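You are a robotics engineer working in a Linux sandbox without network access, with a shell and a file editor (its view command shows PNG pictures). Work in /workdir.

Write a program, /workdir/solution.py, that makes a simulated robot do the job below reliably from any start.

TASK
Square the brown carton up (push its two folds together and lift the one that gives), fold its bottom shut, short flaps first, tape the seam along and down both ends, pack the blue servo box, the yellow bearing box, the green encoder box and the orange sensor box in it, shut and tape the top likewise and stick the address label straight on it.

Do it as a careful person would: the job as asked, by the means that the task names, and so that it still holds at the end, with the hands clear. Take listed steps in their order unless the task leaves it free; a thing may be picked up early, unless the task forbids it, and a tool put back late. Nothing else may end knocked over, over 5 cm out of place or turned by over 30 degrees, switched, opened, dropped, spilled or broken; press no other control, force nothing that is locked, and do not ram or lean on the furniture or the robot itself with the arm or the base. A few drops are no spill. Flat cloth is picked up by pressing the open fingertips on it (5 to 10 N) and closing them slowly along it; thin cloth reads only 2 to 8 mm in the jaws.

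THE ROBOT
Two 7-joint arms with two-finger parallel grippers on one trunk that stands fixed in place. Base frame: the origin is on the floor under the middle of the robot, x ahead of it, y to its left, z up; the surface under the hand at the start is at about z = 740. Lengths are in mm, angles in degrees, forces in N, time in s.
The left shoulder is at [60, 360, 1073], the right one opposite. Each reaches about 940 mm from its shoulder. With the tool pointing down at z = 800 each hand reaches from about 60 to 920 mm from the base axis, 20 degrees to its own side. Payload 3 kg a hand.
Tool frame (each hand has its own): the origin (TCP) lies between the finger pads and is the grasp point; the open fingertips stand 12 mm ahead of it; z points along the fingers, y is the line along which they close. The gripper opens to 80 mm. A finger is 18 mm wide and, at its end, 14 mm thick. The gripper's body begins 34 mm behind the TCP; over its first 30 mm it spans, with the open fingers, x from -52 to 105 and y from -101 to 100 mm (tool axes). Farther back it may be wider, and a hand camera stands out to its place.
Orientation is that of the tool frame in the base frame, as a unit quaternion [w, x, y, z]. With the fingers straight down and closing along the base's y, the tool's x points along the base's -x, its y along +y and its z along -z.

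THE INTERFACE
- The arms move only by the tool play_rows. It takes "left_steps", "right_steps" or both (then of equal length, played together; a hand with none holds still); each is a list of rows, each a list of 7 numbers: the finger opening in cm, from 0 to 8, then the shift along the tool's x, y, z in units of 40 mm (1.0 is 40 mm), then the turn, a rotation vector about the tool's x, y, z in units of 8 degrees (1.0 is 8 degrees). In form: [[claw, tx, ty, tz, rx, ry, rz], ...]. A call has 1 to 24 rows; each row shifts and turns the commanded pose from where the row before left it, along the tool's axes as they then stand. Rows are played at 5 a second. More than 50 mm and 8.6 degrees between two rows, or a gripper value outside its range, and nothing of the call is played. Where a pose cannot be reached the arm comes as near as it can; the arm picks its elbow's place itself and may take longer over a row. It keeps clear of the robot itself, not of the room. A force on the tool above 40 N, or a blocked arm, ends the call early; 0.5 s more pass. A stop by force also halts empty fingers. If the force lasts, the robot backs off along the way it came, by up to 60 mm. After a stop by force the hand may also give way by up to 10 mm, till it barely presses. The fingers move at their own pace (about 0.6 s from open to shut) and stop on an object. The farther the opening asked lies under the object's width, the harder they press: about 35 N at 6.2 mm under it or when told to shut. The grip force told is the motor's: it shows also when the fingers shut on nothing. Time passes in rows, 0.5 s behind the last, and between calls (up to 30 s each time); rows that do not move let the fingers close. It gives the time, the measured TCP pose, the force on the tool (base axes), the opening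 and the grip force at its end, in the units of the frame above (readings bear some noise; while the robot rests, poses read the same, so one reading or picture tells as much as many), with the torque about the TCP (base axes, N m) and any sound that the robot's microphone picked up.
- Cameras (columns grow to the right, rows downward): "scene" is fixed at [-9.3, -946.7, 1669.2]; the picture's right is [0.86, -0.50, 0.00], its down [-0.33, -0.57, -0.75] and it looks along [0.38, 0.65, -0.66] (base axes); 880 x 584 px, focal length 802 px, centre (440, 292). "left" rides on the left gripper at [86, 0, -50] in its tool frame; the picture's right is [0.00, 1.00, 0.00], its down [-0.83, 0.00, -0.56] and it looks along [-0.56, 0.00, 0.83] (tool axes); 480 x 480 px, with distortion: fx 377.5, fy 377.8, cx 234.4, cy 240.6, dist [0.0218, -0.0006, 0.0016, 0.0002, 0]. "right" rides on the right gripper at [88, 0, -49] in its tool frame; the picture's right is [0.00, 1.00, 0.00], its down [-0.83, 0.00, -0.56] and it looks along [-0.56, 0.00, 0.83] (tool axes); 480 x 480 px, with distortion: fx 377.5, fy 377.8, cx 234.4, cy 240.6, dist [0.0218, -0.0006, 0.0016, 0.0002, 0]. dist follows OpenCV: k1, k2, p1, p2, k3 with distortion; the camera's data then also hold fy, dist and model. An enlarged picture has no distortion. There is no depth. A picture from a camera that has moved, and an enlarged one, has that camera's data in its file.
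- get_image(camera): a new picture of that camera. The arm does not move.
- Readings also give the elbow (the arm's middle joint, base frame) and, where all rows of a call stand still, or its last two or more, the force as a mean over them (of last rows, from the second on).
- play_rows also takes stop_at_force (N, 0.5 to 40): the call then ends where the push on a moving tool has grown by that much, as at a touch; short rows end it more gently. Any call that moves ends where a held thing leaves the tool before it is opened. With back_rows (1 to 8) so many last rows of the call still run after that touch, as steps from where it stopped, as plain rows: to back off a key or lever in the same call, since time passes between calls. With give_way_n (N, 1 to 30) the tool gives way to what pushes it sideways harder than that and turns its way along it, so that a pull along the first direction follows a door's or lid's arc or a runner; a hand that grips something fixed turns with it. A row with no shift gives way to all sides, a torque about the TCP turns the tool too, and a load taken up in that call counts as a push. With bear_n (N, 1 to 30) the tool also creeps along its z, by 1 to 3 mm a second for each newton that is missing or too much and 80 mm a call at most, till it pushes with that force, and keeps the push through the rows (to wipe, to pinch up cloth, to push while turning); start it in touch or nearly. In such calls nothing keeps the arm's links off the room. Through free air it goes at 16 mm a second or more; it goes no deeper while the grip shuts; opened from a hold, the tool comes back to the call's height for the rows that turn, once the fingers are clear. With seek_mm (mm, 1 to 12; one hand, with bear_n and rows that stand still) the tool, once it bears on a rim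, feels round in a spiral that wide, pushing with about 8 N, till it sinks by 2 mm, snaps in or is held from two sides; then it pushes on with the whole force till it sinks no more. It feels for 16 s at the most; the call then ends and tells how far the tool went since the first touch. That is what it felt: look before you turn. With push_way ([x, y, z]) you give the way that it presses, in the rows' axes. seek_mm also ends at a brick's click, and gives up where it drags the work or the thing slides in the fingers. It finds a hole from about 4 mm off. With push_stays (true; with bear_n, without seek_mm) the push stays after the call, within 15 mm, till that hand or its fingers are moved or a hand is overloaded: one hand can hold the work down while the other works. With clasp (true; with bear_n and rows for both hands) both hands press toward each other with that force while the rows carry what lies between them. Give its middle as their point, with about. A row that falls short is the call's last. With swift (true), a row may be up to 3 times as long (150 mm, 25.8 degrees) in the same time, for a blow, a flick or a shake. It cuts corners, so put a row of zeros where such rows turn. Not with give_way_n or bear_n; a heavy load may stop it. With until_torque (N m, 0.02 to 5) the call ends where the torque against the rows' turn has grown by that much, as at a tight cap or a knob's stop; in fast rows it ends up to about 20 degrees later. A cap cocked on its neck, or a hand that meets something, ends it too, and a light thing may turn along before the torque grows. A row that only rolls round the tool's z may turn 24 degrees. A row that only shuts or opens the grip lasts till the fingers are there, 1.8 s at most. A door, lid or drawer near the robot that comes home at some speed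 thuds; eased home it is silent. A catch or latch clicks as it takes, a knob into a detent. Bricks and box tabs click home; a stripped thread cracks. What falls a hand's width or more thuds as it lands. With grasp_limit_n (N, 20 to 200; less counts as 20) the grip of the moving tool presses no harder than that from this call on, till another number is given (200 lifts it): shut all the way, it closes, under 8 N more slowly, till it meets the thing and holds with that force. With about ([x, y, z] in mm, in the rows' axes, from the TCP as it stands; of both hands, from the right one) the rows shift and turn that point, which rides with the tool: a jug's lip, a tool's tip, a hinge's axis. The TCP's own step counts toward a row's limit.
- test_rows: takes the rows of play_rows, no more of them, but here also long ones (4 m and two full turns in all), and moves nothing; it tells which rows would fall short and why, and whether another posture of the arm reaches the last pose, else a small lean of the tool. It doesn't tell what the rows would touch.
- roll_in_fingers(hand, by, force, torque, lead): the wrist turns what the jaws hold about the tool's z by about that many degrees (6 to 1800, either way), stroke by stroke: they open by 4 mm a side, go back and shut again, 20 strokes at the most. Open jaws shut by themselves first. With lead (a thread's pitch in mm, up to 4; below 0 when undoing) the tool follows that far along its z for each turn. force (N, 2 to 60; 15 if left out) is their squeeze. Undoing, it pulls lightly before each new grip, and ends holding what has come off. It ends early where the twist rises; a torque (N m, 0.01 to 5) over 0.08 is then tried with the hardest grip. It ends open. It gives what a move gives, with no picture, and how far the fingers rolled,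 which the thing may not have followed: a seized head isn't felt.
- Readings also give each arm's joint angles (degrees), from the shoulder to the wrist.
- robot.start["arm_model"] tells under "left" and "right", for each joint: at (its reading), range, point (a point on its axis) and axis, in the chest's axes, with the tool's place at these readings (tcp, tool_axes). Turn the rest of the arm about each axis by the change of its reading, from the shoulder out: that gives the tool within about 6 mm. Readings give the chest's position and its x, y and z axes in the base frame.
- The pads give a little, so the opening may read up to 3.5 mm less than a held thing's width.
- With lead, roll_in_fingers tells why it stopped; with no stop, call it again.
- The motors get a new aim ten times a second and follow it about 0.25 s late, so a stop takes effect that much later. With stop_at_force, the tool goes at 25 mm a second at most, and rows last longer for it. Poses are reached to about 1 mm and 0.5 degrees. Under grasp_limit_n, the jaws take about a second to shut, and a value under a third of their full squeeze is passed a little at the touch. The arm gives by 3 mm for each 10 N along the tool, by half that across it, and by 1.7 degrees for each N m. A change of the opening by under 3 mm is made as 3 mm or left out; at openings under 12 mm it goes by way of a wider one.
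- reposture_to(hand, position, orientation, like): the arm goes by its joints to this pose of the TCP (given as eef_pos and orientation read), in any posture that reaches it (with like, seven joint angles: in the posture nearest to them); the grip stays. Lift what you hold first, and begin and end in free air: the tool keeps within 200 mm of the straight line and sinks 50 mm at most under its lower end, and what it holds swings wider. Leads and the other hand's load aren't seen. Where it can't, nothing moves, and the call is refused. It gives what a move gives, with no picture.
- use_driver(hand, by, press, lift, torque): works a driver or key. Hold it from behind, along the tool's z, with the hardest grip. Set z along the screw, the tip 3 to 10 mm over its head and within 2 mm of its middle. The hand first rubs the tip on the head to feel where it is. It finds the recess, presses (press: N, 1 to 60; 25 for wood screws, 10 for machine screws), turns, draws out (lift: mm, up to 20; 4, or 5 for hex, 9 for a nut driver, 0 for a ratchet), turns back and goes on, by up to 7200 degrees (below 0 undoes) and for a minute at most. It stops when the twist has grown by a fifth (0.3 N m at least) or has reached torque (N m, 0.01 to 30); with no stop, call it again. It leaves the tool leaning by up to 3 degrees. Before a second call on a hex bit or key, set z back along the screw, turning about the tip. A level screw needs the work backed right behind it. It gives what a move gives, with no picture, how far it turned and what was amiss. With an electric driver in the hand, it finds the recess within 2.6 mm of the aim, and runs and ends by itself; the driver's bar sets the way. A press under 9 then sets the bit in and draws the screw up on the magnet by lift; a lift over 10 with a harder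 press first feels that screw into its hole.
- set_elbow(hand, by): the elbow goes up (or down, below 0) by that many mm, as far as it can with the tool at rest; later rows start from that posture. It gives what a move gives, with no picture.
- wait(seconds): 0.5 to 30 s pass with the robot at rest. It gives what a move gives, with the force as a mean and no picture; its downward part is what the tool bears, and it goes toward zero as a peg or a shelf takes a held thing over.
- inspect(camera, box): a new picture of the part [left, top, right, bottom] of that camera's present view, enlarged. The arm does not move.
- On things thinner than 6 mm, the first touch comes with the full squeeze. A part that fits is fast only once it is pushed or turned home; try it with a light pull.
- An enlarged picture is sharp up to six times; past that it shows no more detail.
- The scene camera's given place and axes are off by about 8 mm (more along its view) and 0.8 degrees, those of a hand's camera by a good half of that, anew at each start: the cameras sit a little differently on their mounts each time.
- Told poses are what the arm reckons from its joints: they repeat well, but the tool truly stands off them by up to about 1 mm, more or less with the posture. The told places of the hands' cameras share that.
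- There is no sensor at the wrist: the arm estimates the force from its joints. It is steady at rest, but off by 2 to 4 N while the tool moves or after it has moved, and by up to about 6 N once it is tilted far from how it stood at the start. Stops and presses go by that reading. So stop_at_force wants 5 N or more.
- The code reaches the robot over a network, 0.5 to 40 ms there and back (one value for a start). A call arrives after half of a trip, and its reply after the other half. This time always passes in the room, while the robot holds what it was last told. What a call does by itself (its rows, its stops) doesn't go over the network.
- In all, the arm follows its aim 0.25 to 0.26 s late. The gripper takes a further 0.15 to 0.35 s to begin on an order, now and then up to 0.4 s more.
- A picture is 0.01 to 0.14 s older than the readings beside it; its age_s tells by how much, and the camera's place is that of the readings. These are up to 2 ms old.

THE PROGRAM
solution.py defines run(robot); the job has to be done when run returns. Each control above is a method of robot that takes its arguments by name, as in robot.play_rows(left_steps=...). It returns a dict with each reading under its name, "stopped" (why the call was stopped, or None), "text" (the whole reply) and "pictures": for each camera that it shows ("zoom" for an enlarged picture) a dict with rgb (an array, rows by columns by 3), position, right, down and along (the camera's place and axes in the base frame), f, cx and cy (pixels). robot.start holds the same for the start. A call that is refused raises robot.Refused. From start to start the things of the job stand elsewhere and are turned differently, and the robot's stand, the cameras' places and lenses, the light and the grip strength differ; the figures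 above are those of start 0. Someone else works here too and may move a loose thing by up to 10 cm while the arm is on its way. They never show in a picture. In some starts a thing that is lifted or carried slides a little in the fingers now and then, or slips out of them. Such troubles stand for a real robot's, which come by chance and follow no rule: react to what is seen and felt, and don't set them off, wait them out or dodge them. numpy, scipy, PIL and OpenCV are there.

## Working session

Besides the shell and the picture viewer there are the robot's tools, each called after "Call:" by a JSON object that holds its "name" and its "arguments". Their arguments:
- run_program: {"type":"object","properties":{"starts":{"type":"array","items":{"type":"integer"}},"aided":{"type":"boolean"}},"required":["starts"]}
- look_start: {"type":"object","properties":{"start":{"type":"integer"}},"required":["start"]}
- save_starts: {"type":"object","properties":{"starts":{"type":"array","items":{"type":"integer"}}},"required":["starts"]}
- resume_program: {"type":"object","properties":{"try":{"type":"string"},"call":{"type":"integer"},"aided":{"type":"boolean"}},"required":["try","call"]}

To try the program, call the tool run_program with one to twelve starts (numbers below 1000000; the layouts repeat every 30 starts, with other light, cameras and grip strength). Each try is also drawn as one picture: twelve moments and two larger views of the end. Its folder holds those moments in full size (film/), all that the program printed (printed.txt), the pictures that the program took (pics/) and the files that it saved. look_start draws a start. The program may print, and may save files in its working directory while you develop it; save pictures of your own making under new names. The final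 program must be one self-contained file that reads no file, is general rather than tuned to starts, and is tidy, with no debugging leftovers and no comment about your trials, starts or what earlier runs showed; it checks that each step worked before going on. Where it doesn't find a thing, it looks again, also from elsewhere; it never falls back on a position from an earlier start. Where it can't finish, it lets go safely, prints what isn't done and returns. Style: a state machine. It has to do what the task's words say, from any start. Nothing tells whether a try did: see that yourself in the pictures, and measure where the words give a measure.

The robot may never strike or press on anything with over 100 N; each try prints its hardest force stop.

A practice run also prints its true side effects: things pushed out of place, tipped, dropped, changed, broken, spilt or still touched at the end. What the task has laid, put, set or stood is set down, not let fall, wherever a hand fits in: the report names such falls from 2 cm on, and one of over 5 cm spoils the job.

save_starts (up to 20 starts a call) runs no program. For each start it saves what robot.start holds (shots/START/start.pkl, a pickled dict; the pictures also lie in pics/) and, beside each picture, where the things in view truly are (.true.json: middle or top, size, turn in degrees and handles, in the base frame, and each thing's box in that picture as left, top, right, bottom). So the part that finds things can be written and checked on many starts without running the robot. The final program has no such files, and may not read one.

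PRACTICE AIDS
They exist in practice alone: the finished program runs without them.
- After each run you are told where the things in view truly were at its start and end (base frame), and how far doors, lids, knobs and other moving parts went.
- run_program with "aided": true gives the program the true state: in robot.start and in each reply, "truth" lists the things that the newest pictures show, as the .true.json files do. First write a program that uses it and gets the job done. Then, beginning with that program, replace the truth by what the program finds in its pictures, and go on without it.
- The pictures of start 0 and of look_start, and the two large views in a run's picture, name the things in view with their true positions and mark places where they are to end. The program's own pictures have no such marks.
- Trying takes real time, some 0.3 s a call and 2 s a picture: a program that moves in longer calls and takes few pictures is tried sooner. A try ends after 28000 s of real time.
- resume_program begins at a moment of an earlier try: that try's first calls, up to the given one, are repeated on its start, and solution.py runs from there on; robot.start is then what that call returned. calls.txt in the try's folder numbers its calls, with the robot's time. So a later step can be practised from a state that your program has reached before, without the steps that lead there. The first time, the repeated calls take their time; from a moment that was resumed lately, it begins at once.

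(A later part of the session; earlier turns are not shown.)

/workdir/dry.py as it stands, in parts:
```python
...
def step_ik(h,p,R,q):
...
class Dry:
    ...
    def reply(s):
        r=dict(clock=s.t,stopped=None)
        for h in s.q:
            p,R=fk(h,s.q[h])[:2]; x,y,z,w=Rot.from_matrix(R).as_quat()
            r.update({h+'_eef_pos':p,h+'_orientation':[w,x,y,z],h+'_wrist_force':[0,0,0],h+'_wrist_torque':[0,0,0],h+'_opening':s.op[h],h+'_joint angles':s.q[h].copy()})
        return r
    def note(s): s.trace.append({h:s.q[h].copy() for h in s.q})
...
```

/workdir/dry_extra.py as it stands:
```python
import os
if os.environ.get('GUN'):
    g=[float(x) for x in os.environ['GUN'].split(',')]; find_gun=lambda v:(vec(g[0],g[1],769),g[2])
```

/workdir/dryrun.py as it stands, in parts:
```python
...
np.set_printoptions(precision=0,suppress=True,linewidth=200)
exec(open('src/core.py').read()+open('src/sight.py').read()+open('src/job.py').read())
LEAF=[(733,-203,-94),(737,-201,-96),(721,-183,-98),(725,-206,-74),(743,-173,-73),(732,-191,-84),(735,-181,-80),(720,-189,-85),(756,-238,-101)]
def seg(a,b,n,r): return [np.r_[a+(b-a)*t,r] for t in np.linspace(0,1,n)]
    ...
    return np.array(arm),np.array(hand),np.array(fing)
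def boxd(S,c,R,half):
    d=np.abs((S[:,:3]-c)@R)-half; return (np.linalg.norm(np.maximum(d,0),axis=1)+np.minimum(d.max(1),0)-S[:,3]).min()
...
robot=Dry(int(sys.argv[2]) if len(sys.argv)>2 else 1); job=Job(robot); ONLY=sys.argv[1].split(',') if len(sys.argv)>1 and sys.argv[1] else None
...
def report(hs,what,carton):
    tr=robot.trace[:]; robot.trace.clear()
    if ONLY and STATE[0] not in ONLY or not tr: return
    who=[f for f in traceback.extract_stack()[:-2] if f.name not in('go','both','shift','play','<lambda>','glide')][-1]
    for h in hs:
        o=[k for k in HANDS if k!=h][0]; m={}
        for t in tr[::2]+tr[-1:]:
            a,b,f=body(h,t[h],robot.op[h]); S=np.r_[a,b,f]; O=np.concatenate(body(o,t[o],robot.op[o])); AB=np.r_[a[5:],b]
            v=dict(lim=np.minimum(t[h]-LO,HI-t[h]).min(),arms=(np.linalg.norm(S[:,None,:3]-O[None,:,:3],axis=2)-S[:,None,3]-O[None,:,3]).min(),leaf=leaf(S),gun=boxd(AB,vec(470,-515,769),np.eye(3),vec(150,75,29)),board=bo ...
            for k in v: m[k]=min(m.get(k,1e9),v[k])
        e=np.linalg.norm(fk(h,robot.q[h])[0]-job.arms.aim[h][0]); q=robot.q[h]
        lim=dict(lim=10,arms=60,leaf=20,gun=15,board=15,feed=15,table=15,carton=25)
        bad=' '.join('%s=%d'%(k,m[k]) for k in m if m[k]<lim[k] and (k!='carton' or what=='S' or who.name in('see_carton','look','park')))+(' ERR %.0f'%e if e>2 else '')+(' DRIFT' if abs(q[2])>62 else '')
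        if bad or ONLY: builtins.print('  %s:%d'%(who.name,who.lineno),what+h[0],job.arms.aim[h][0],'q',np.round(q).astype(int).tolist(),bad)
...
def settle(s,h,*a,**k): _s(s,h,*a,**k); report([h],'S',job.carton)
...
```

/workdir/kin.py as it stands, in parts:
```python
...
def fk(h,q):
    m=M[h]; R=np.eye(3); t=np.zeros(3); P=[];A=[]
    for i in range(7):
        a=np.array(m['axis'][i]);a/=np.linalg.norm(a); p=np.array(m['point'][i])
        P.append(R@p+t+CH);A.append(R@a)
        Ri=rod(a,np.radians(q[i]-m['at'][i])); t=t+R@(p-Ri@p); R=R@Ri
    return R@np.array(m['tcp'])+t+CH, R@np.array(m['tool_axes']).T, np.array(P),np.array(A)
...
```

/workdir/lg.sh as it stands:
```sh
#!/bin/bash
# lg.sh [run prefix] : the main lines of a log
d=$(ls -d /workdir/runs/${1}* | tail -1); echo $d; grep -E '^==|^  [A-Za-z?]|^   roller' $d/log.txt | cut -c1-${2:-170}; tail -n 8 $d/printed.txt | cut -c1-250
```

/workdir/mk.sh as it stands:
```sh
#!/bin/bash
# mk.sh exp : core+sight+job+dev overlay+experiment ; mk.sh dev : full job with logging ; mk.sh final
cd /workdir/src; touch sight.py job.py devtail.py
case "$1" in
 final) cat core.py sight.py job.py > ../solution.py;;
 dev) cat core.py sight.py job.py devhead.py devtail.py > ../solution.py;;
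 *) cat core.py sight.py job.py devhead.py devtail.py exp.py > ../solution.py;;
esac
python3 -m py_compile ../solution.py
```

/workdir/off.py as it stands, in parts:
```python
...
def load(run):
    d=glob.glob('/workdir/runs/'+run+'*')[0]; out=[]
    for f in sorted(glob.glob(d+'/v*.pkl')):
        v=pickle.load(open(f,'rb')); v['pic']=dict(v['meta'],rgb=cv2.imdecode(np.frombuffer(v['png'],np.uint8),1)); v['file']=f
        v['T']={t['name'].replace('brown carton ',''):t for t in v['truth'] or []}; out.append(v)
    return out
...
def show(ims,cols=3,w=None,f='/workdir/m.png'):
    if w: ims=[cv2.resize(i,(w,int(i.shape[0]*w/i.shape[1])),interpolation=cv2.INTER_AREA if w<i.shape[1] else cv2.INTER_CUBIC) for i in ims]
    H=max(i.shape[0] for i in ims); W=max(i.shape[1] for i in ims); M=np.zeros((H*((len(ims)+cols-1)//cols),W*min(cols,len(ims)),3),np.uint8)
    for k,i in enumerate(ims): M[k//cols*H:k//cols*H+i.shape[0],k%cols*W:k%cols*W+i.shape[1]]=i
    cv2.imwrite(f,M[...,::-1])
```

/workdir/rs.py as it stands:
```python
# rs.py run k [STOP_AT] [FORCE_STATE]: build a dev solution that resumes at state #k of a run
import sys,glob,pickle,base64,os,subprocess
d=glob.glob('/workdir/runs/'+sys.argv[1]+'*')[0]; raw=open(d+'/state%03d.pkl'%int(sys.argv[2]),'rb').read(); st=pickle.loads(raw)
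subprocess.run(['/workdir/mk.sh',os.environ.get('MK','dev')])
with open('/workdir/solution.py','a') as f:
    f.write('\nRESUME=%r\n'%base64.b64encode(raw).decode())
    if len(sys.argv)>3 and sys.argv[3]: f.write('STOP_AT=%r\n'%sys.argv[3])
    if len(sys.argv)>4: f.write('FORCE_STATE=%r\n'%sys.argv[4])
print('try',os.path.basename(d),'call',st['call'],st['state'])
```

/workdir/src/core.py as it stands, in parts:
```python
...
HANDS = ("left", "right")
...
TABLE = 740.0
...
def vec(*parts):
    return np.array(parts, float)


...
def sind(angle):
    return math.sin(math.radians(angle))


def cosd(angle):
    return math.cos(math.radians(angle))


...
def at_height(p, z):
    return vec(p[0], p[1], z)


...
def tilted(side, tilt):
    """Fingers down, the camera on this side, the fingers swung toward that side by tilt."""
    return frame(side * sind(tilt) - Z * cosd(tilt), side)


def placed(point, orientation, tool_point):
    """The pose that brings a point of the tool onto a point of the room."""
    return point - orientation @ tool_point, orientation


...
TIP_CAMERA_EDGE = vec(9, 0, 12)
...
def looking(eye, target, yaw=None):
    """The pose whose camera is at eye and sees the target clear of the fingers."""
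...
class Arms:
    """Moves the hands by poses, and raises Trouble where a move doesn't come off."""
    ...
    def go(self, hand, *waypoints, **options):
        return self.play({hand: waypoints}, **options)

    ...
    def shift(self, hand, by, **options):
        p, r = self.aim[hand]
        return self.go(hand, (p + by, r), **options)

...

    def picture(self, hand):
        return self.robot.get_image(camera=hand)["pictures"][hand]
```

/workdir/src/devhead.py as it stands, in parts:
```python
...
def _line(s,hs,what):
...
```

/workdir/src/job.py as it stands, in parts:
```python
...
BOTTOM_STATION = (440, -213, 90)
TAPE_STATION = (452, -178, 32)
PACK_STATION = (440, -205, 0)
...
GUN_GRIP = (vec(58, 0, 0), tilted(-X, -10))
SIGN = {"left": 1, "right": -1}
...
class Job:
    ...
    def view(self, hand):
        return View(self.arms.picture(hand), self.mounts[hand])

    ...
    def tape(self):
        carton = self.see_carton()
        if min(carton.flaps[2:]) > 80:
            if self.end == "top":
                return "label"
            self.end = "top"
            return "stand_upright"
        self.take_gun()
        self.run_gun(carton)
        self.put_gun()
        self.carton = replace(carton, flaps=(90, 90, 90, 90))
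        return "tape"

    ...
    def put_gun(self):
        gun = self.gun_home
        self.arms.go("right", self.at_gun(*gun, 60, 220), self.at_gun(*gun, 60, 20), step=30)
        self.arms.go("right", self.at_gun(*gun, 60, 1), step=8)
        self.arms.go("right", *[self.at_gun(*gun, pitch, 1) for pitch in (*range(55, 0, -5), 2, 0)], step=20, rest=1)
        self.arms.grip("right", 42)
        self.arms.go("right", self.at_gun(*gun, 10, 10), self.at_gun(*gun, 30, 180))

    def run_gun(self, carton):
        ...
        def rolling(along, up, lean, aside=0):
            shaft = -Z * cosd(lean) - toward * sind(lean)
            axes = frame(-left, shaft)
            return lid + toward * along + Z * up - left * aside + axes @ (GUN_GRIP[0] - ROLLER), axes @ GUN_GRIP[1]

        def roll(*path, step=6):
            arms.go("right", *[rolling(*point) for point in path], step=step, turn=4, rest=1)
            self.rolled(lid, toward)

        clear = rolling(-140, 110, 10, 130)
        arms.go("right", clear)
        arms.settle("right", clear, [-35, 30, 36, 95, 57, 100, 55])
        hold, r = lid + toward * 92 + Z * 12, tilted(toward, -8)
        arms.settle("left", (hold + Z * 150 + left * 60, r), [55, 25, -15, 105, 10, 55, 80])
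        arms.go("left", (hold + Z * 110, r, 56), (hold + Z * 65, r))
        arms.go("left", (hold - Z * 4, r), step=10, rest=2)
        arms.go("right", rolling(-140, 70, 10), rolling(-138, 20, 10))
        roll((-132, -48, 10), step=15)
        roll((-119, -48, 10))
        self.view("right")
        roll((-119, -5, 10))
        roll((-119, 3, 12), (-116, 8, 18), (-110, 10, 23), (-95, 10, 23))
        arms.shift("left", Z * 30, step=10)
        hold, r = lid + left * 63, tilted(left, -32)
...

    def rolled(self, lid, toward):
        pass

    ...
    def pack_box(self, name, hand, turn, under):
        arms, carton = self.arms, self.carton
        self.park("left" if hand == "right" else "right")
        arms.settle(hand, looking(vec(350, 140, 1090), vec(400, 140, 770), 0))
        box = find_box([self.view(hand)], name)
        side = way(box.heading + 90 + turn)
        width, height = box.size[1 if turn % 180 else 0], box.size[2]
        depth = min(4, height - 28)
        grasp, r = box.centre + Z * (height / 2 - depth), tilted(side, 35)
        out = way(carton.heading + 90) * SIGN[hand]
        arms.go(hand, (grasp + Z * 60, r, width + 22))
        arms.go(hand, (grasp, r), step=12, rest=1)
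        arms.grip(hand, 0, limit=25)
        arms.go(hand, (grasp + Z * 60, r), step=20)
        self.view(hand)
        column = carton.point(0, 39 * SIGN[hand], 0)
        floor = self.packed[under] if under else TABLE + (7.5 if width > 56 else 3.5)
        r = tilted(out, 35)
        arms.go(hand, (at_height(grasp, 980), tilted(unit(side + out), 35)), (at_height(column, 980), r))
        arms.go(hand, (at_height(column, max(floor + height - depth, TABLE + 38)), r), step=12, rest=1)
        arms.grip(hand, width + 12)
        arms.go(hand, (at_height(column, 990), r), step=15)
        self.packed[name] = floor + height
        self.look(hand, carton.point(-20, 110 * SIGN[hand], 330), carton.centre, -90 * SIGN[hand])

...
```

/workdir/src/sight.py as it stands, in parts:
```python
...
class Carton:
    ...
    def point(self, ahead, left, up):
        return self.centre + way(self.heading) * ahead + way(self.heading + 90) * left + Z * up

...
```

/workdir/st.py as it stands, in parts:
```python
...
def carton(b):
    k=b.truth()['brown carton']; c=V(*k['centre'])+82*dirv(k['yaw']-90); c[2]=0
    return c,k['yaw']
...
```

```bash
cd /workdir && ./lg.sh 055 150 | sed 's/| seen None//' | head -70
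```

```text
/workdir/runs/055_start1
== #14 tape bottom t=192 heard: 
  CARTON v24 guess bottom up 452.5 -179.5 h31.5 s90.0 [87, 87, 51, 52] | true bottom up 452.5 -179.5 h31.5 s90.0 [87, 87, 51, 52] 
  GUN [425.0, -512.0, 769.0] 3.0 [[333.0, -534.0, 769.0]]
   roller -132.0 -48.5 F s -4.8 z -6.3 T 0.19 op 21.9 FL [-1.   1.1  9.4] bbf=89.8 bw=90.2 fbf=90 lbf=89.7 lw=89.8 rbf=89.7 rw=89.8
   roller -124.0 -47.9 F s -7.3 z -5.9 T 0.80 op 22.0 FL [-2.2  0.2  9. ] bbf=89.8 bw=90.2 fbf=90 lbf=89.7 lw=89.8 rbf=89.7 rw=89.8
   roller -122.9 -5.1 F s -8.0 z -7.4 T 0.35 op 22.0 FL [-3.  -0.5  9. ] bbf=89.8 bw=90.2 fbf=90 lbf=89.7 lw=89.8 rbf=89.7 rw=89.8
  ?? heard rip
   roller -97.2 11.7 F s -4.8 z 1.8 T 0.64 op 22.0 FL [-0.7  0.5  8.2] bbf=90.3 bw=90.2 fbf=90.3 lbf=90 lw=89.8 rbf=90 rw=89.8
  ?? heard rip, rip, rip
   roller -0.5 10.9 F s -4.9 z -0.3 T 0.41 op 22.0 FL [-1.2  1.5  5.7] bbf=90.3 btf=0.7 bw=90.2 fbf=90.3 lbf=90 lw=89.8 rbf=90 rw=89.8
  ?? heard rip, rip
   roller 107.6 10.8 F s -3.6 z 2.3 T 0.56 op 22.0 FL [-1.2  1.6  5.5] bbf=90.3 btf=0.7 bw=90.2 fbf=90.3 lbf=90 lw=89.8 rbf=90 rw=89.8
   roller 125.9 -6.2 F s -2.2 z -4.9 T -0.18 op 22.0 FL [-0.9  1.2  5.3] bbf=90.3 btf=0.8 bw=90.2 fbf=90.3 lbf=90 lw=89.8 rbf=90 rw=89.8
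   roller 121.5 -22.4 F s 0.0 z -4.2 T -0.58 op 22.4 FL [-0.6  1.7  5.3] bbf=90.3 btf=0.9 bw=90.2 fbf=90.3 lbf=90 lw=89.8 rbf=90 rw=89.8
   roller 119.8 -61.1 F s -3.9 z -4.5 T -0.21 op 22.7 FL [-0.8  1.6  5.4] bbf=90.2 btf=0.9 bw=90.2 fbf=90.3 lbf=90 lw=89.8 rbf=90 rw=89.8
   roller 136.1 -56.0 F s -5.3 z -3.7 T -0.08 op 22.0 FL [-0.7  1.7  5.2] bbf=90.2 btf=0.9 bw=90.2 fbf=90.3 lbf=90 lw=89.8 rbf=90 rw=89.8
  ?? heard snap
   roller 160.0 78.8 F s -4.3 z -5.0 T 0.22 op 22.0 FL [ 0.2  0.  -1. ] bbf=90.2 btf=0.9 bw=90.2 fbf=90.3 lbf=90 lw=89.8 rbf=90 rw=89.8
== #15 tape bottom t=279 heard: riprip, rip, riprip, ripsnap
  CARTON v30 guess bottom up 452.5 -179.5 h31.5 s90.0 [90, 90, 90, 90] | true bottom up 453.0 -179.0 h31.8 s90.0 [90, 90, 90, 90] 
== #16 stand_upright top t=285 heard: 
== #17 stand_upright top t=311 heard: 
  CARTON v32 guess on end 430.0 -205.0 h0.0 s90.0 [0, 0, 0, 0] | true on end 429.0 -206.0 h0.0 s90.0 [0, 0, 0, 0] 
== #18 stand_upright top t=345 heard: 
  CARTON v34 guess upright 440.0 -205.0 h0.0 s90.0 [0, 0, 0, 0] | true upright 441.0 -205.0 h-0.5 s90.0 [0, 0, 0, 1] 
== #19 spread_long_flaps top t=352 heard: 
== #20 spread_long_flaps top t=365 heard: 
  CARTON v36 guess upright 441.0 -205.0 h-0.5 s90.0 [0, 0, -52, -52] | true upright 440.0 -206.0 h-0.5 s90.0 [0, 0, -52, -53] 
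== #21 pack top t=368 heard: 
  BOX blue [455.0, 186.0, 769.0] -109.0 0
== #22 pack top t=401 heard: 
  BOX yellow [424.0, 96.0, 763.0] -109.0 0
== #23 pack top t=427 heard: 
  BOX green [374.0, 214.0, 766.0] -109.0 0
  ?? stopped in row 18 (left hand) the force on the tool passed its limit at 47 N (the readings are from after the stop); the commanded pose is now th
  stopped: stopped in row 18 (left hand): the force on the tool passed its limit at 47 N (the readings are from after the stop); the commanded pose is
== #24 pack top t=450 heard: 
  BOX green [423.0, 140.0, 1005.0] -90.0 19
  ?? heard thud
  ?? stopped in row 18 (left hand) the force on the tool passed its limit at 51 N (the readings are from after the stop); the commanded pose is now th
  stopped: stopped in row 18 (left hand): the force on the tool passed its limit at 51 N (the readings are from after the stop); the commanded pose is
== #25 pack top t=474 heard: thud
  BOX green [445.0, 137.0, 766.0] -99.0 0
  ?? stopped in row 18 (left hand) the force on the tool passed its limit at 47 N (the readings are from after the stop); the commanded pose is now th
  stopped: stopped in row 18 (left hand): the force on the tool passed its limit at 47 N (the readings are from after the stop); the commanded pose is
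== #26 pack top t=495 heard: 
  BOX green [425.0, 140.0, 1005.0] -90.0 19
  ?? heard thud
== #27 pack top t=520 heard: thud
  BOX orange [342.0, 124.0, 767.0] -109.0 0
== #28 pack top t=542 heard: 
== #29 steer top t=542 heard: 
  CARTON v56 guess upright 440.0 -206.0 h-0.5 s90.0 [0, 0, -52, -53] | true upright 444.5 -209.5 h-0.8 s90.0 [0, 0, -52, -52] 
== #30 steer top t=558 heard: 
  CARTON v58 guess upright 452.0 -178.0 h32.0 s90.0 [0, 0, -52, -52] | true upright 450.5 -177.0 h31.3 s90.0 [0, 0, -52, -52] 
== #31 fold_short_flaps top t=561 heard: 
== #32 fold_short_flaps top t=579 heard: 
  CARTON v60 guess upright 450.5 -177.0 h31.3 s90.0 [88, 0, -52, -52] | true upright 444.5 -181.0 h31.7 s90.0 [90, 0, -52, -52] 
== #33 fold_short_flaps top t=603 heard: 
  CARTON v62 guess upright 444.5 -181.0 h31.7 s90.0 [90, 88, -52, -52] | true upright 449.5 -177.5 h31.5 s90.0 [90, 89, -52, -52] 
== #34 fold_long_flaps top t=608 heard: 
== #35 fold_long_flaps top t=624 heard: 
  CARTON v64 guess upright 449.5 -177.5 h31.5 s90.0 [88, 88, 50, 50] | true upright 449.5 -177.5 h31.5 s90.0 [90, 89, 50, 50] 
== #36 tape top t=627 heard: 
  GUN [425.0, -513.0, 769.0] 3.0 [[332.0, -535.0, 769.0]]
   roller -132.2 -48.8 F s -3.6 z -7.0 T 0.29 op 21.9 FL [-0.6  0.2  8.8] bbf=90 btf=90.1 bw=90.2 fbf=90 ftf=90.3 lbf=89.7 ltf=90 lw=89.8 rbf=89.7 rtf
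   roller -124.4 -47.8 F s -8.8 z -6.5 T 0.85 op 22.0 FL [-0.5  0.2  8.8] bbf=90 btf=90.1 bw=90.2 fbf=90 ftf=90.3 lbf=89.7 ltf=90 lw=89.8 rbf=89.7 rtf
  ?? heard rip
   roller -123.7 -4.7 F s -6.4 z -5.8 T 0.62 op 22.0 FL [-0.7  0.3  8.9] bbf=90 btf=90.1 bw=90.2 fbf=90 ftf=90.3 lbf=89.7 ltf=90 rbf=89.7 rtf=90 rw=89
```

```bash
cd /workdir && d=runs/055_start1; sed -n '/^== #23/,/^== #24/p' $d/log.txt | cut -c1-140; sed -n '/^== #36/,$p' $d/log.txt | grep -E '^  |^==' | cut -c1-75 | tail -22; ls $d/film
```

```text
== #23 pack top t=427 heard: 
430.2 park:413 r [ 430 -520 1120] e [-1.1 -0.3 -0.1] F [-1.5  1.2 -1.3] op 63.8 q [-2, -29, -19, 139, -9, 69, -15]
430.9 park:414 Sr [ 430 -520 1120] e [-0.1 -0.2 -0.3] F [-1.4  0.7 -0.5] op 63.8 q [-2, -29, -19, 139, -10, 69, -15]
433.0 pack_box:779 Sl [ 420  140 1018] e [-0.5 -0.3 -0. ] F [0.1 1.7 1.2] op 70.0 q [27, -10, 2, 136, 8, 68, 24]
  BOX green [374.0, 214.0, 766.0] -109.0 0
434.6 pack_box:786 l [374 214 839] e [-0.4  0.1  0. ] F [-0.9  0.6  2.2] op 80.0 q [24, 12, 0, 142, 3, 62, 2]
436.3 pack_box:787 l [374 214 779] e [-0.5  0.   0.4] F [-0.4  1.2  2.4] op 80.0 q [24, 21, 0, 140, 3, 53, 2]
437.9 pack_box:788 Gl [374 214 779] e [-0.5  0.   0.6] F [-0.3  0.9  2. ] op 61.8 q [24, 21, 0, 140, 3, 53, 2]
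439.1 pack_box:789 l [374 214 839] e [-0.8  0.   0.2] F [-0.3  0.4 -0.7] op 61.8 q [24, 12, 0, 142, 3, 62, 2]
442.4 pack_box:794 l [ 440 -167  980] e [ 0.3  0.8 -0.1] F [-1.2  1.5 -2.6] op 61.8 q [52, 46, 14, 63, -25, 104, -26]
  ?? stopped in row 18 (left hand) the force on the tool passed its limit at 47 N (the readings are from after the stop); the commanded pose
  stopped: stopped in row 18 (left hand): the force on the tool passed its limit at 47 N (the readings are from after the stop); the command
446.6 pack_box:795 l [ 443 -174  801] e [0. 0. 0.] F [ 0.6  2.  -0.7] op 61.8 q [50, 56, 14, 72, -26, 81, -20]
449.7 recover:399 l [ 443 -174 1060] e [-0.5 -2.6 -0.3] F [-1.  -0.4 -3.6] op 61.8 q [52, 42, 15, 57, -24, 108, -28]
450.5 recover:399 r [ 430 -520 1120] e [ 0.   0.1 -0.2] F [ 0.   1.7 -1. ] op 63.8 q [-2, -29, -19, 139, -9, 69, -15]
== #24 pack top t=450 heard: 
   roller -132.2 -48.8 F s -3.6 z -7.0 T 0.29 op 21.9 FL [-0.6  0.2  8.8] b
   roller -124.4 -47.8 F s -8.8 z -6.5 T 0.85 op 22.0 FL [-0.5  0.2  8.8] b
  ?? heard rip
   roller -123.7 -4.7 F s -6.4 z -5.8 T 0.62 op 22.0 FL [-0.7  0.3  8.9] bb
  ?? heard rip
   roller -96.0 10.7 F s -4.1 z 1.8 T 0.34 op 22.0 FL [-0.4  0.1  8.5] bbf=
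  ?? heard rip, rip, rip
   roller -1.3 10.3 F s -5.2 z -0.9 T 0.46 op 22.0 FL [-2.2  1.4  4.2] bbf=
  ?? the right upper arm leant on something, up to 9 N 
  ?? heard rip, rip, rip
   roller 105.6 10.3 F s -13.7 z -1.3 T 0.50 op 22.0 FL [-2.1  1.3  4.1] bb
  ?? the right upper arm leant on something, up to 23 N 
   roller 126.0 -6.7 F s -4.7 z -4.8 T 0.06 op 24.4 FL [-2.1  1.2  4.3] bbf
   roller 120.1 -21.7 F s -4.6 z -5.7 T 0.17 op 22.9 FL [-2.5  1.2  4.3] bb
   roller 119.9 -61.4 F s -3.6 z -4.9 T -0.09 op 22.9 FL [-2.2  1.4  4.4] b
   roller 135.8 -55.2 F s -4.6 z -5.3 T 0.10 op 22.9 FL [-2.   1.1  4.2] bb
   roller 160.7 79.0 F s -4.9 z -7.0 T 0.07 op 22.0 FL [-1.5  0.5 -0.1] bbf
  ?? heard snap
== #37 tape top t=713 heard: ripriprip, rip, riprip, rip, ripsnap
  CARTON v70 guess upright 449.5 -177.5 h31.5 s90.0 [90, 90, 90, 90] | true
== #38 label top t=720 heard: 
  LABEL [578.0, 95.0, 815.0] -78.0
00_191s.png
01_213s.png
02_253s.png
03_281s.png
04_315s.png
05_372s.png
06_418s.png
07_495s.png
08_549s.png
09_609s.png
10_715s.png
11_767s.png
```

View /workdir/runs/055_start1/film.png

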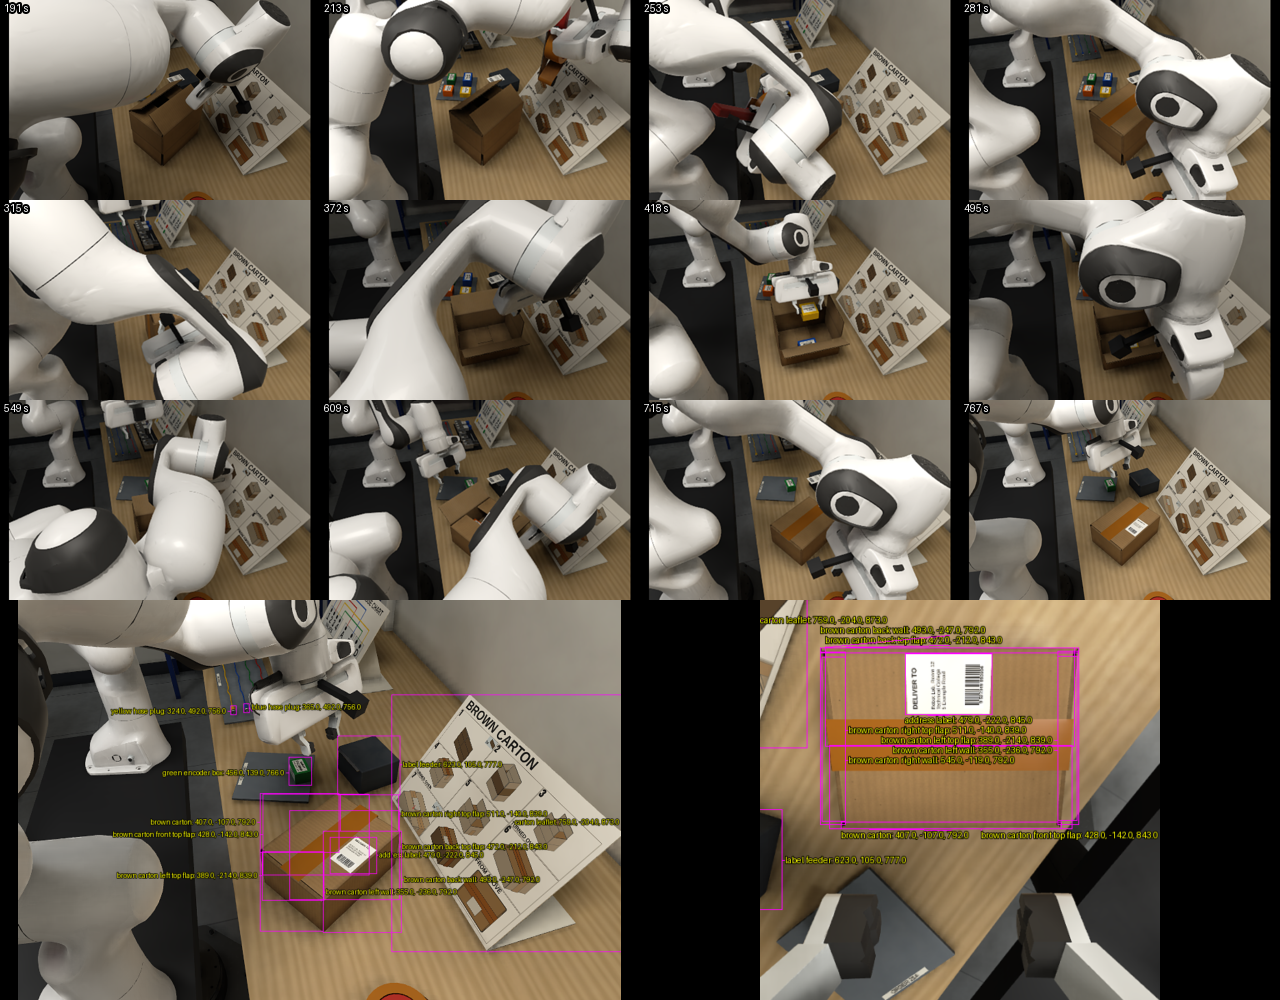

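```bash
cd /workdir
python3 - <<'E'
from off import *
vs={int(v['file'][-7:-4]):v for v in load('055')}
show([np.rot90(vs[i]['pic']['rgb'],2) for i in (29,30,31,32,69,70)],3,w=440)
E
```

```text
(no output)
```

View /workdir/m.png

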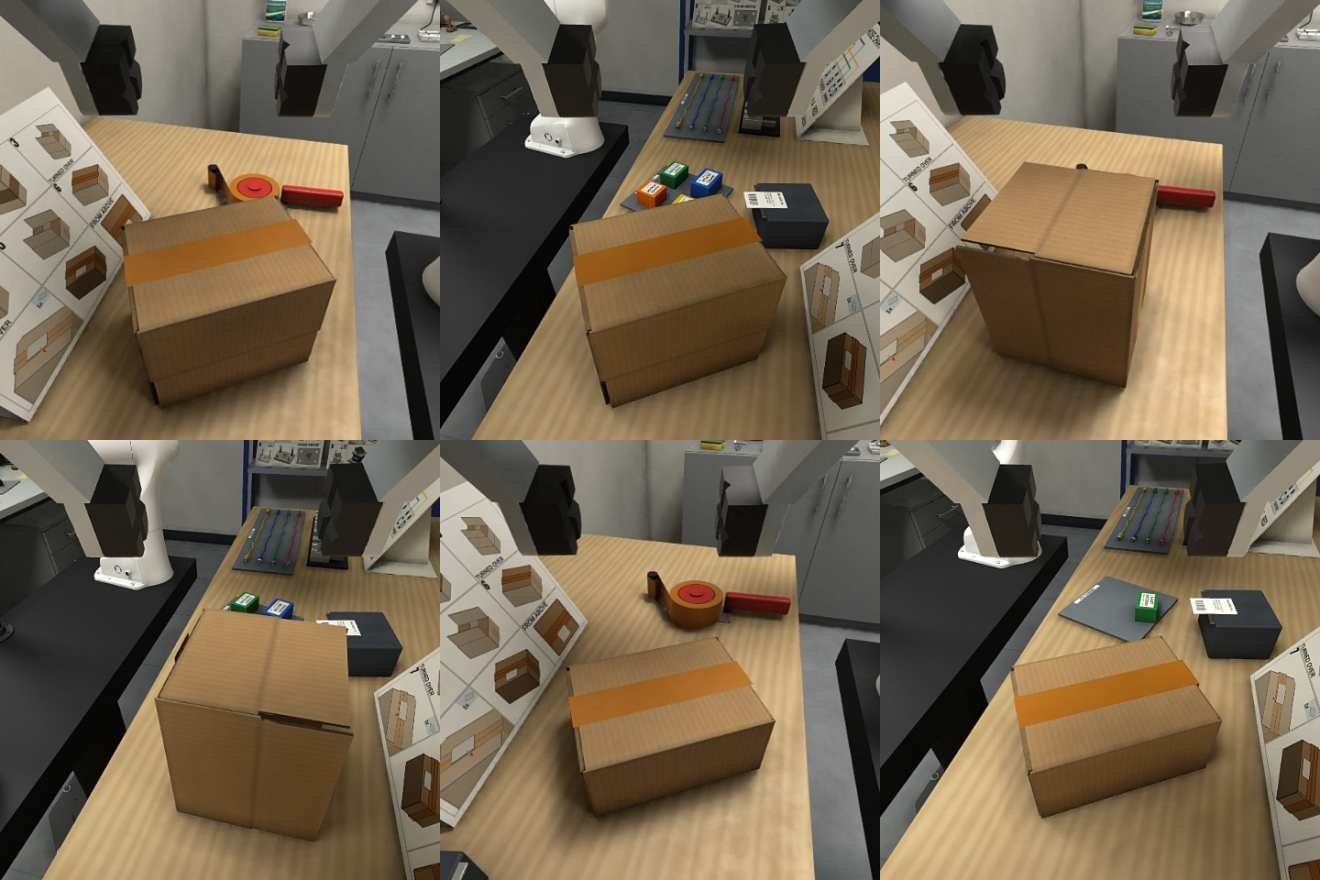

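```bash
cd /workdir && python3 - <<'E'
p='src/core.py'; s=open(p).read()
s=s.replace('''    def picture(self, hand):''','''    def raise_elbow(self, hand):
        self.reply = self.robot.set_elbow(hand=hand, by=200)

    def picture(self, hand):''')
open(p,'w').write(s)
p='src/job.py'; s=open(p).read()
a=s.index("        arms.go(\"left\", (hold - Z * 4, r), step=10, rest=2)"); b=s.index("    def rolled(")
s=s[:a]+'''        arms.go("left", (hold - Z * 6, r), step=10, rest=2)
        arms.go("right", rolling(-140, 70, 10), rolling(-138, 20, 10))
        roll((-132, -50, 10), step=15)
        roll((-115, -50, 10))
        roll((-115, -5, 10))
        roll((-117, 3, 12), (-115, 8, 18), (-110, 10, 23), (-95, 10, 23))
        arms.shift("left", Z * 30, step=10)
        hold, r = lid + left * 63, tilted(left, -32)
        arms.go("left", (hold + Z * 60 + left * 40, r, 40), placed(hold + Z * 15, r, TIP_CAMERA_EDGE))
        arms.go("left", placed(hold - Z * 8, r, TIP_CAMERA_EDGE), step=6, rest=2)
        arms.raise_elbow("right")
        roll((-70, 10, 25), (-35, 10, 30), (0, 10, 35), step=8)
        roll((108, 10, 35), step=8)
        roll((114, 10, 36), (120, 7, 38), (123, 3, 40), (123, -4, 42))
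        roll((119, -10, 43), (116, -20, 43))
        roll((116, -62, 43))
        roll((135, -55, 42))
        arms.shift("left", Z * 25, step=15)
        arms.go("left", (hold + Z * 150 + left * 60, tilted(left, 5)))
        roll((150, -40, 35), (160, 0, 25), (160, 40, 20), (160, 80, 10))

    def see_ends(self, carton):
        views = []
        for hand in HANDS:
            self.arms.settle(hand, looking(carton.point(215 * SIGN[hand], 110 * SIGN[hand], 290), carton.point(90 * SIGN[hand], 0, 40)))
            views.append(self.view(hand))
        return views

'''+s[b:]
s=s.replace('''        self.put_gun()
''','''        self.put_gun()
        self.see_ends(carton)
''')
s=s.replace("TAPE_STATION = (452, -178, 32)","TAPE_STATION = (458, -178, 32)")
s=s.replace('''        arms.go(hand, (at_height(column, max(floor + height - depth, TABLE + 38)), r), step=12, rest=1)
''','''        down_at = floor + height - depth
        arms.go(hand, (at_height(column, down_at + 14), r), step=15, rest=1)
        arms.go(hand, (at_height(column, down_at - 4), r), step=3, stop_at_force=7)
''')
open(p,'w').write(s)
p='dry.py'; s=open(p).read()
s+='''    def set_elbow(s,hand,by):
        for k in range(200):
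            q=s.q[hand]; p,R,P,A=fk(hand,q); J=np.r_[np.cross(A,p-P).T/300,A.T]; n=np.linalg.svd(J)[2][-1]
            c=max((step_ik(hand,*s.cmd[hand],q+n*d) for d in(-1,1)),key=lambda q:fk(hand,q)[2][3][2])
            if fk(hand,c)[2][3][2]<P[3][2]+.02: break
            s.q[hand]=c; s.note()
        return s.reply()
'''
open(p,'w').write(s)
p='dryrun.py'; s=open(p).read()
s=s.replace("S=np.r_[a,b,f];","S=np.r_[a,b,f,gun(h,t[h])];")
s=s.replace("def boxd(","""def gun(h,q):
    if h!='right' or not(STATE[0]=='tape' and robot.op[h]<5): return np.zeros((0,4))
    p,R=fk(h,q)[:2]; T=lambda *g:p+R@GUN_GRIP[1].T@(vec(*g)-GUN_GRIP[0])
    return np.array(seg(T(-50,0,0),T(60,0,0),5,14)+[np.r_[T(130+37*cosd(a),26+37*sind(a),z),18] for a in range(0,360,45) for z in(-10,10)]+seg(T(235,-34,-13),T(235,-34,13),2,13))
def shoulder(h,q):
    G=gun(h,q)
    if not len(G): return 999
    p,R,P,A=fk(h,q); S=np.array(seg(P[1]-70*A[1],P[1]+70*A[1],7,60)+seg(P[1]-Z*250,P[1],6,62)+seg(P[1],P[3],5,62))
    return (np.linalg.norm(G[:,None,:3]-S[None,:,:3],axis=2)-G[:,None,3]-S[None,:,3]).min()
def boxd(""")
s=s.replace("v=dict(lim=","v=dict(butt=shoulder(h,t[h]),lim=").replace("lim=dict(lim=10,","lim=dict(butt=60,lim=10,")
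open(p,'w').write(s)
p='src/devhead.py'; s=open(p).read()
s+='''_elbow=Arms.raise_elbow
def raise_elbow(s,h):
    try: return _elbow(s,h)
    finally: _line(s,[h],'E')
Arms.raise_elbow=raise_elbow
'''
open(p,'w').write(s)
E
python3 dryrun.py tape | cut -c1-150 | grep -v '^==' | grep -E 'roll|see_ends|run_gun:73'
```

```text
  roll:736 r [ 572. -107. 1054.] q [-26, 29, 38, 106, 55, 91, 42] arms=53
  roll:736 r [ 558. -116. 1054.] q [-28, 27, 37, 109, 55, 92, 40] arms=52
  roll:736 r [ 558. -116. 1099.] q [-28, 22, 38, 108, 58, 95, 43] arms=52
  roll:736 r [ 506. -148. 1110.] q [-33, 10, 36, 120, 62, 100, 25] arms=38
  roll:736 r [ 396. -217. 1098.] q [-19, -8, 10, 141, 59, 110, 3] arms=24
  roll:736 r [ 304. -274. 1098.] q [-24, -20, 3, 153, 49, 117, -2] arms=25
  roll:736 r [ 275. -293. 1074.] q [-25, -21, -1, 157, 44, 116, -13] arms=56
  roll:736 r [ 278. -290. 1057.] q [-24, -18, -1, 158, 44, 113, -16] arms=51
  roll:736 r [ 278. -290. 1015.] q [-23, -11, -1, 158, 43, 107, -21] arms=45
  roll:736 r [ 265. -299. 1023.] q [-24, -14, -2, 160, 40, 109, -20] butt=51 arms=47
  roll:736 r [ 325. -261. 1184.] q [-22, -24, 4, 143, 53, 125, 34] butt=54
  see_ends:769 Sl [ 555.  -60. 1125.] q [17, 16, 24, 93, 2, 70, -67] 
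  see_ends:769 Sr [ 361. -296. 1125.] q [22, -51, -12, 154, -2, 71, -58] 
  roll:736 r [ 572. -107.  976.] q [-24, 37, 35, 106, 51, 86, 36] leaf=8
  roll:736 r [ 558. -116.  976.] q [-25, 35, 35, 109, 52, 86, 35] leaf=12
  roll:736 r [ 558. -116. 1021.] q [-26, 30, 35, 109, 54, 90, 37] 
  roll:736 r [ 506. -148. 1032.] q [-31, 19, 35, 122, 58, 93, 19] arms=38
  roll:736 r [ 396. -217. 1020.] q [-10, 2, 2, 142, 57, 102, -5] arms=25
  roll:736 r [ 304. -274. 1020.] q [-15, -10, -4, 155, 46, 106, -11] arms=25
  roll:736 r [ 275. -293.  996.] q [-17, -9, -7, 159, 42, 104, -22] arms=56
  roll:736 r [ 278. -290.  978.] q [-16, -5, -7, 158, 42, 102, -25] arms=51
  roll:736 r [ 278. -290.  936.] q [-16, 4, -6, 157, 43, 97, -31] arms=45
  roll:736 r [ 265. -299.  945.] q [-17, 1, -8, 159, 40, 98, -29] arms=47
  roll:736 r [ 325. -261. 1106.] q [-14, -17, -2, 148, 49, 115, 26] 
  see_ends:769 Sl [ 555.  -60. 1046.] q [16, 19, 26, 101, 0, 59, -67] 
  see_ends:769 Sr [ 361. -296. 1046.] q [22, -48, -14, 164, -3, 59, -60] lim=9
```

```bash
cd /workdir && python3 rs.py 052_start1 14 steer/top
```

```text
try 052_start1 call 90 tape
```

Call:
{"name": "resume_program", "arguments": {"try": "052_start1", "call": 90, "aided": true}}

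```text
start 1: the program ran to its end; ended at 480 s after 149 calls; force stops 0; side effects: none; picture: runs/056_start1/film.png
truly, at the start (base frame, mm): blue servo box middle [455.0, 186.0, 769.0], turned -109.0 degrees; brown carton inside top [394.0, -100.0, 823.0], turned -112.0 degrees; yellow bearing box middle [424.0, 96.0, 763.0], turned -109.0 degrees; green encoder box middle [374.0, 214.0, 766.0], turned -109.0 degrees; orange sensor box middle [343.0, 124.0, 767.0], turned -109.0 degrees; address label middle [578.0, 95.0, 815.0], turned -78.0 degrees; carton leaflet middle [759.0, -204.0, 873.0], turned -88.0 degrees; brown carton back top flap middle [461.0, -299.0, 751.0], turned to 0.0 degrees (shut 90.0, open 0.0); label feeder middle [623.0, 104.0, 777.0], turned -78.0 degrees; brown carton right top flap middle [447.0, -326.0, 745.0], turned to -0.0 degrees (shut 90.0, open 0.0); brown carton front top flap middle [520.0, -151.0, 742.0], turned to 0.0 degrees (shut 90.0, open 0.0); brown carton left top flap middle [528.0, -121.0, 748.0], turned to 0.0 degrees (shut 90.0, open 0.0); brown carton back wall middle [377.0, -265.0, 751.0], turned to 178.0 degrees (shut 90.0, open 0.0); brown carton right wall middle [365.0, -294.0, 745.0], turned to 2.0 degrees (shut 90.0, open 0.0); brown carton left wall middle [447.0, -89.0, 748.0], turned to 2.0 degrees (shut 90.0, open 0.0); red tape gun middle [425.0, -512.0, 769.0], turned 3.0 degrees
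truly, at the end (base frame, mm): brown carton middle [441.0, -130.0, 792.0], turned 0.0 degrees; blue servo box middle [439.0, -251.0, 767.0], turned -180.0 degrees; brown carton inside top [441.0, -212.0, 748.0], turned 0.0 degrees; yellow bearing box middle [440.0, -252.0, 801.0], turned 180.0 degrees; green encoder box middle [441.0, -174.0, 762.0], turned 178.0 degrees; orange sensor box middle [439.0, -167.0, 797.0], turned 180.0 degrees; brown carton left top flap middle [329.0, -211.0, 880.0], turned to 0.0 degrees (shut 90.0, open 0.0); brown carton front top flap middle [441.0, -97.0, 868.0], turned to -52.8 degrees (shut 90.0, open 0.0); brown carton right top flap middle [553.0, -212.0, 880.0], turned to 0.3 degrees (shut 90.0, open 0.0); brown carton back top flap middle [441.0, -326.0, 868.0], turned to -52.9 degrees (shut 90.0, open 0.0); brown carton left wall middle [329.0, -211.0, 792.0], turned to 89.8 degrees (shut 90.0, open 0.0); brown carton back wall middle [441.0, -294.0, 792.0], turned to 90.2 degrees (shut 90.0, open 0.0); brown carton right wall middle [553.0, -212.0, 792.0], turned to 89.8 degrees (shut 90.0, open 0.0); brown carton front bottom flap middle [441.0, -171.0, 742.0], turned to 90.1 degrees (shut 90.0, open 0.0); brown carton left bottom flap middle [370.0, -211.0, 745.0], turned to 89.8 degrees (shut 90.0, open 0.0); brown carton back bottom flap middle [441.0, -253.0, 742.0], turned to 90.0 degrees (shut 90.0, open 0.0)
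truly, parts that move: brown carton back top flap turns from 90 (shut) to 0 (open) degrees: 0 at the start, -94.1 to 1.4 on the way, -52.9 at the end; brown carton right top flap turns from 90 (shut) to 0 (open) degrees: -0 at the start, -0 to 0.3 on the way, 0.3 at the end; brown carton front top flap turns from 90 (shut) to 0 (open) degrees: 0 at the start, -93.9 to 0.6 on the way, -52.8 at the end; brown carton left top flap turns from 90 (shut) to 0 (open) degrees: 0 at the start, 0 to 0 on the way, 0 at the end; brown carton back wall turns from 90 (shut) to 0 (open) degrees: 178 at the start, 90.2 to 178 on the way, 90.2 at the end; brown carton right wall turns from 90 (shut) to 0 (open) degrees: 2 at the start, 2 to 89.8 on the way, 89.8 at the end; brown carton left wall turns from 90 (shut) to 0 (open) degrees: 2 at the start, 2 to 89.8 on the way, 89.8 at the end; brown carton back bottom flap turns from 90 (shut) to 0 (open) degrees: 51.5 at the start, 51.5 to 90.3 on the way, 90 at the end
```

```bash
cd /workdir && d=runs/056_start1; grep -E '^   roller|\?\?|Er ' $d/log.txt | cut -c1-112; grep -A1 -B1 -E 'pack_box:80[45]' $d/log.txt | grep -E 'pack_box:80[3-6]' | cut -c1-110; python3 - <<'E'
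from off import *
vs={int(v['file'][-7:-4]):v for v in load('056')}
show([np.rot90(vs[i]['pic']['rgb'],2) for i in (28,29,max(vs))],3,w=440)
E
```

```text
   roller -132.6 -50.3 F s -4.0 z -5.6 T 0.24 op 21.9 FL [-1.2  1.6 11.4] bbf=90.3 btf=1 bw=90.2 fbf=90.3 lbf=90
  ?? heard rip
   roller -120.8 -49.8 F s -9.8 z -6.2 T 0.90 op 22.2 FL [-2.1  0.6 10.8] bbf=90.3 btf=1 bw=90.2 fbf=90.3 lbf=90
  ?? heard rip
   roller -119.7 -4.7 F s -7.0 z -6.2 T 0.90 op 22.2 FL [-2.9  0.2 10.8] bbf=90.3 btf=0.9 bw=90.2 fbf=90.3 lbf=9
  ?? heard rip
   roller -95.8 12.3 F s -5.4 z 1.8 T 0.36 op 22.0 FL [-1.1  0.6 10.6] bbf=90.3 btf=0.9 bw=90.2 fbf=90.3 lbf=90 
  ?? right hand out of reach, approached as far as the arm can row 1
240.4 run_gun:755 Er [ 501 -150 1110] e [ 0.3 -0.5  2. ] F [3.  1.8 4.3] op 22.0 q [-35, 9, 38, 121, 63, 100, 25
  ?? heard rip, rip, rip
   roller -1.2 11.9 F s -5.1 z 2.8 T 0.68 op 22.0 FL [-0.9  1.2 14.1] bbf=90.3 btf=1.4 bw=90.2 fbf=90.3 lbf=90 l
  ?? heard rip, rip
   roller 106.9 12.0 F s -5.2 z -1.0 T 0.60 op 22.0 FL [-1.1  1.2 13.6] bbf=90.3 btf=1.4 bw=90.2 fbf=90.3 lbf=90
   roller 125.8 -4.6 F s -0.3 z -4.8 T -0.29 op 22.0 FL [-0.9  1.4 13.5] bbf=90.3 btf=1.4 bw=90.2 fbf=90.3 lbf=9
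   roller 120.1 -20.3 F s -1.6 z -5.3 T -0.26 op 22.7 FL [-0.8  1.4 13.5] bbf=90.3 btf=1.4 bw=90.2 fbf=90.3 lbf=
  ?? heard snap, rip, snap
   roller 119.5 -62.2 F s -0.3 z -5.2 T -0.36 op 22.3 FL [-0.6  1.3 13.5] bbf=90.2 btf=1.4 bw=90.2 fbf=90.3 lbf=
  ?? the right upper arm leant on something, up to 4 N 
   roller 135.8 -54.6 F s -8.2 z -7.2 T -0.29 op 22.3 FL [-0.9  1.2 13.4] bbf=90.2 btf=1.4 bw=90.2 fbf=90.3 lbf=
   roller 160.0 80.9 F s -5.0 z -5.8 T -0.01 op 22.0 FL [-0.6 -0.3 -0.7] bbf=90.2 btf=1.1 bw=90.2 fbf=90.3 lbf=9
  ?? stopped in row 6 (right hand) the force on the tool changed by as much as was asked; the commanded pose now
  ?? stopped in row 6 (right hand) the force on the tool changed by as much as was asked; the commanded pose now
  ?? stopped in row 2 (left hand) the force on the tool changed by as much as was asked; the commanded pose now 
  ?? stopped in row 6 (left hand) the force on the tool changed by as much as was asked; the commanded pose now 
392.6 pack_box:805 r [ 440 -244  980] e [-0.8 -0.3 -0.4] F [-0.5 -0.6 -3.4] op 69.8 q [27, -8, 3, 143, -32, 68
420.9 pack_box:805 r [ 440 -244  980] e [-0.9 -0.6 -0.3] F [ 0.6  0.  -2.4] op 51.8 q [26, -8, 3, 143, -32, 68
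446.4 pack_box:805 l [ 440 -167  980] e [-0.1 -0.1  1. ] F [-0.2  1.6 -2.4] op 61.8 q [52, 46, 13, 62, -25, 10
469.4 pack_box:805 l [ 440 -167  980] e [ 0.6  0.1 -0.3] F [ 0.   0.9 -2.3] op 47.9 q [51, 47, 15, 62, -26, 10
```

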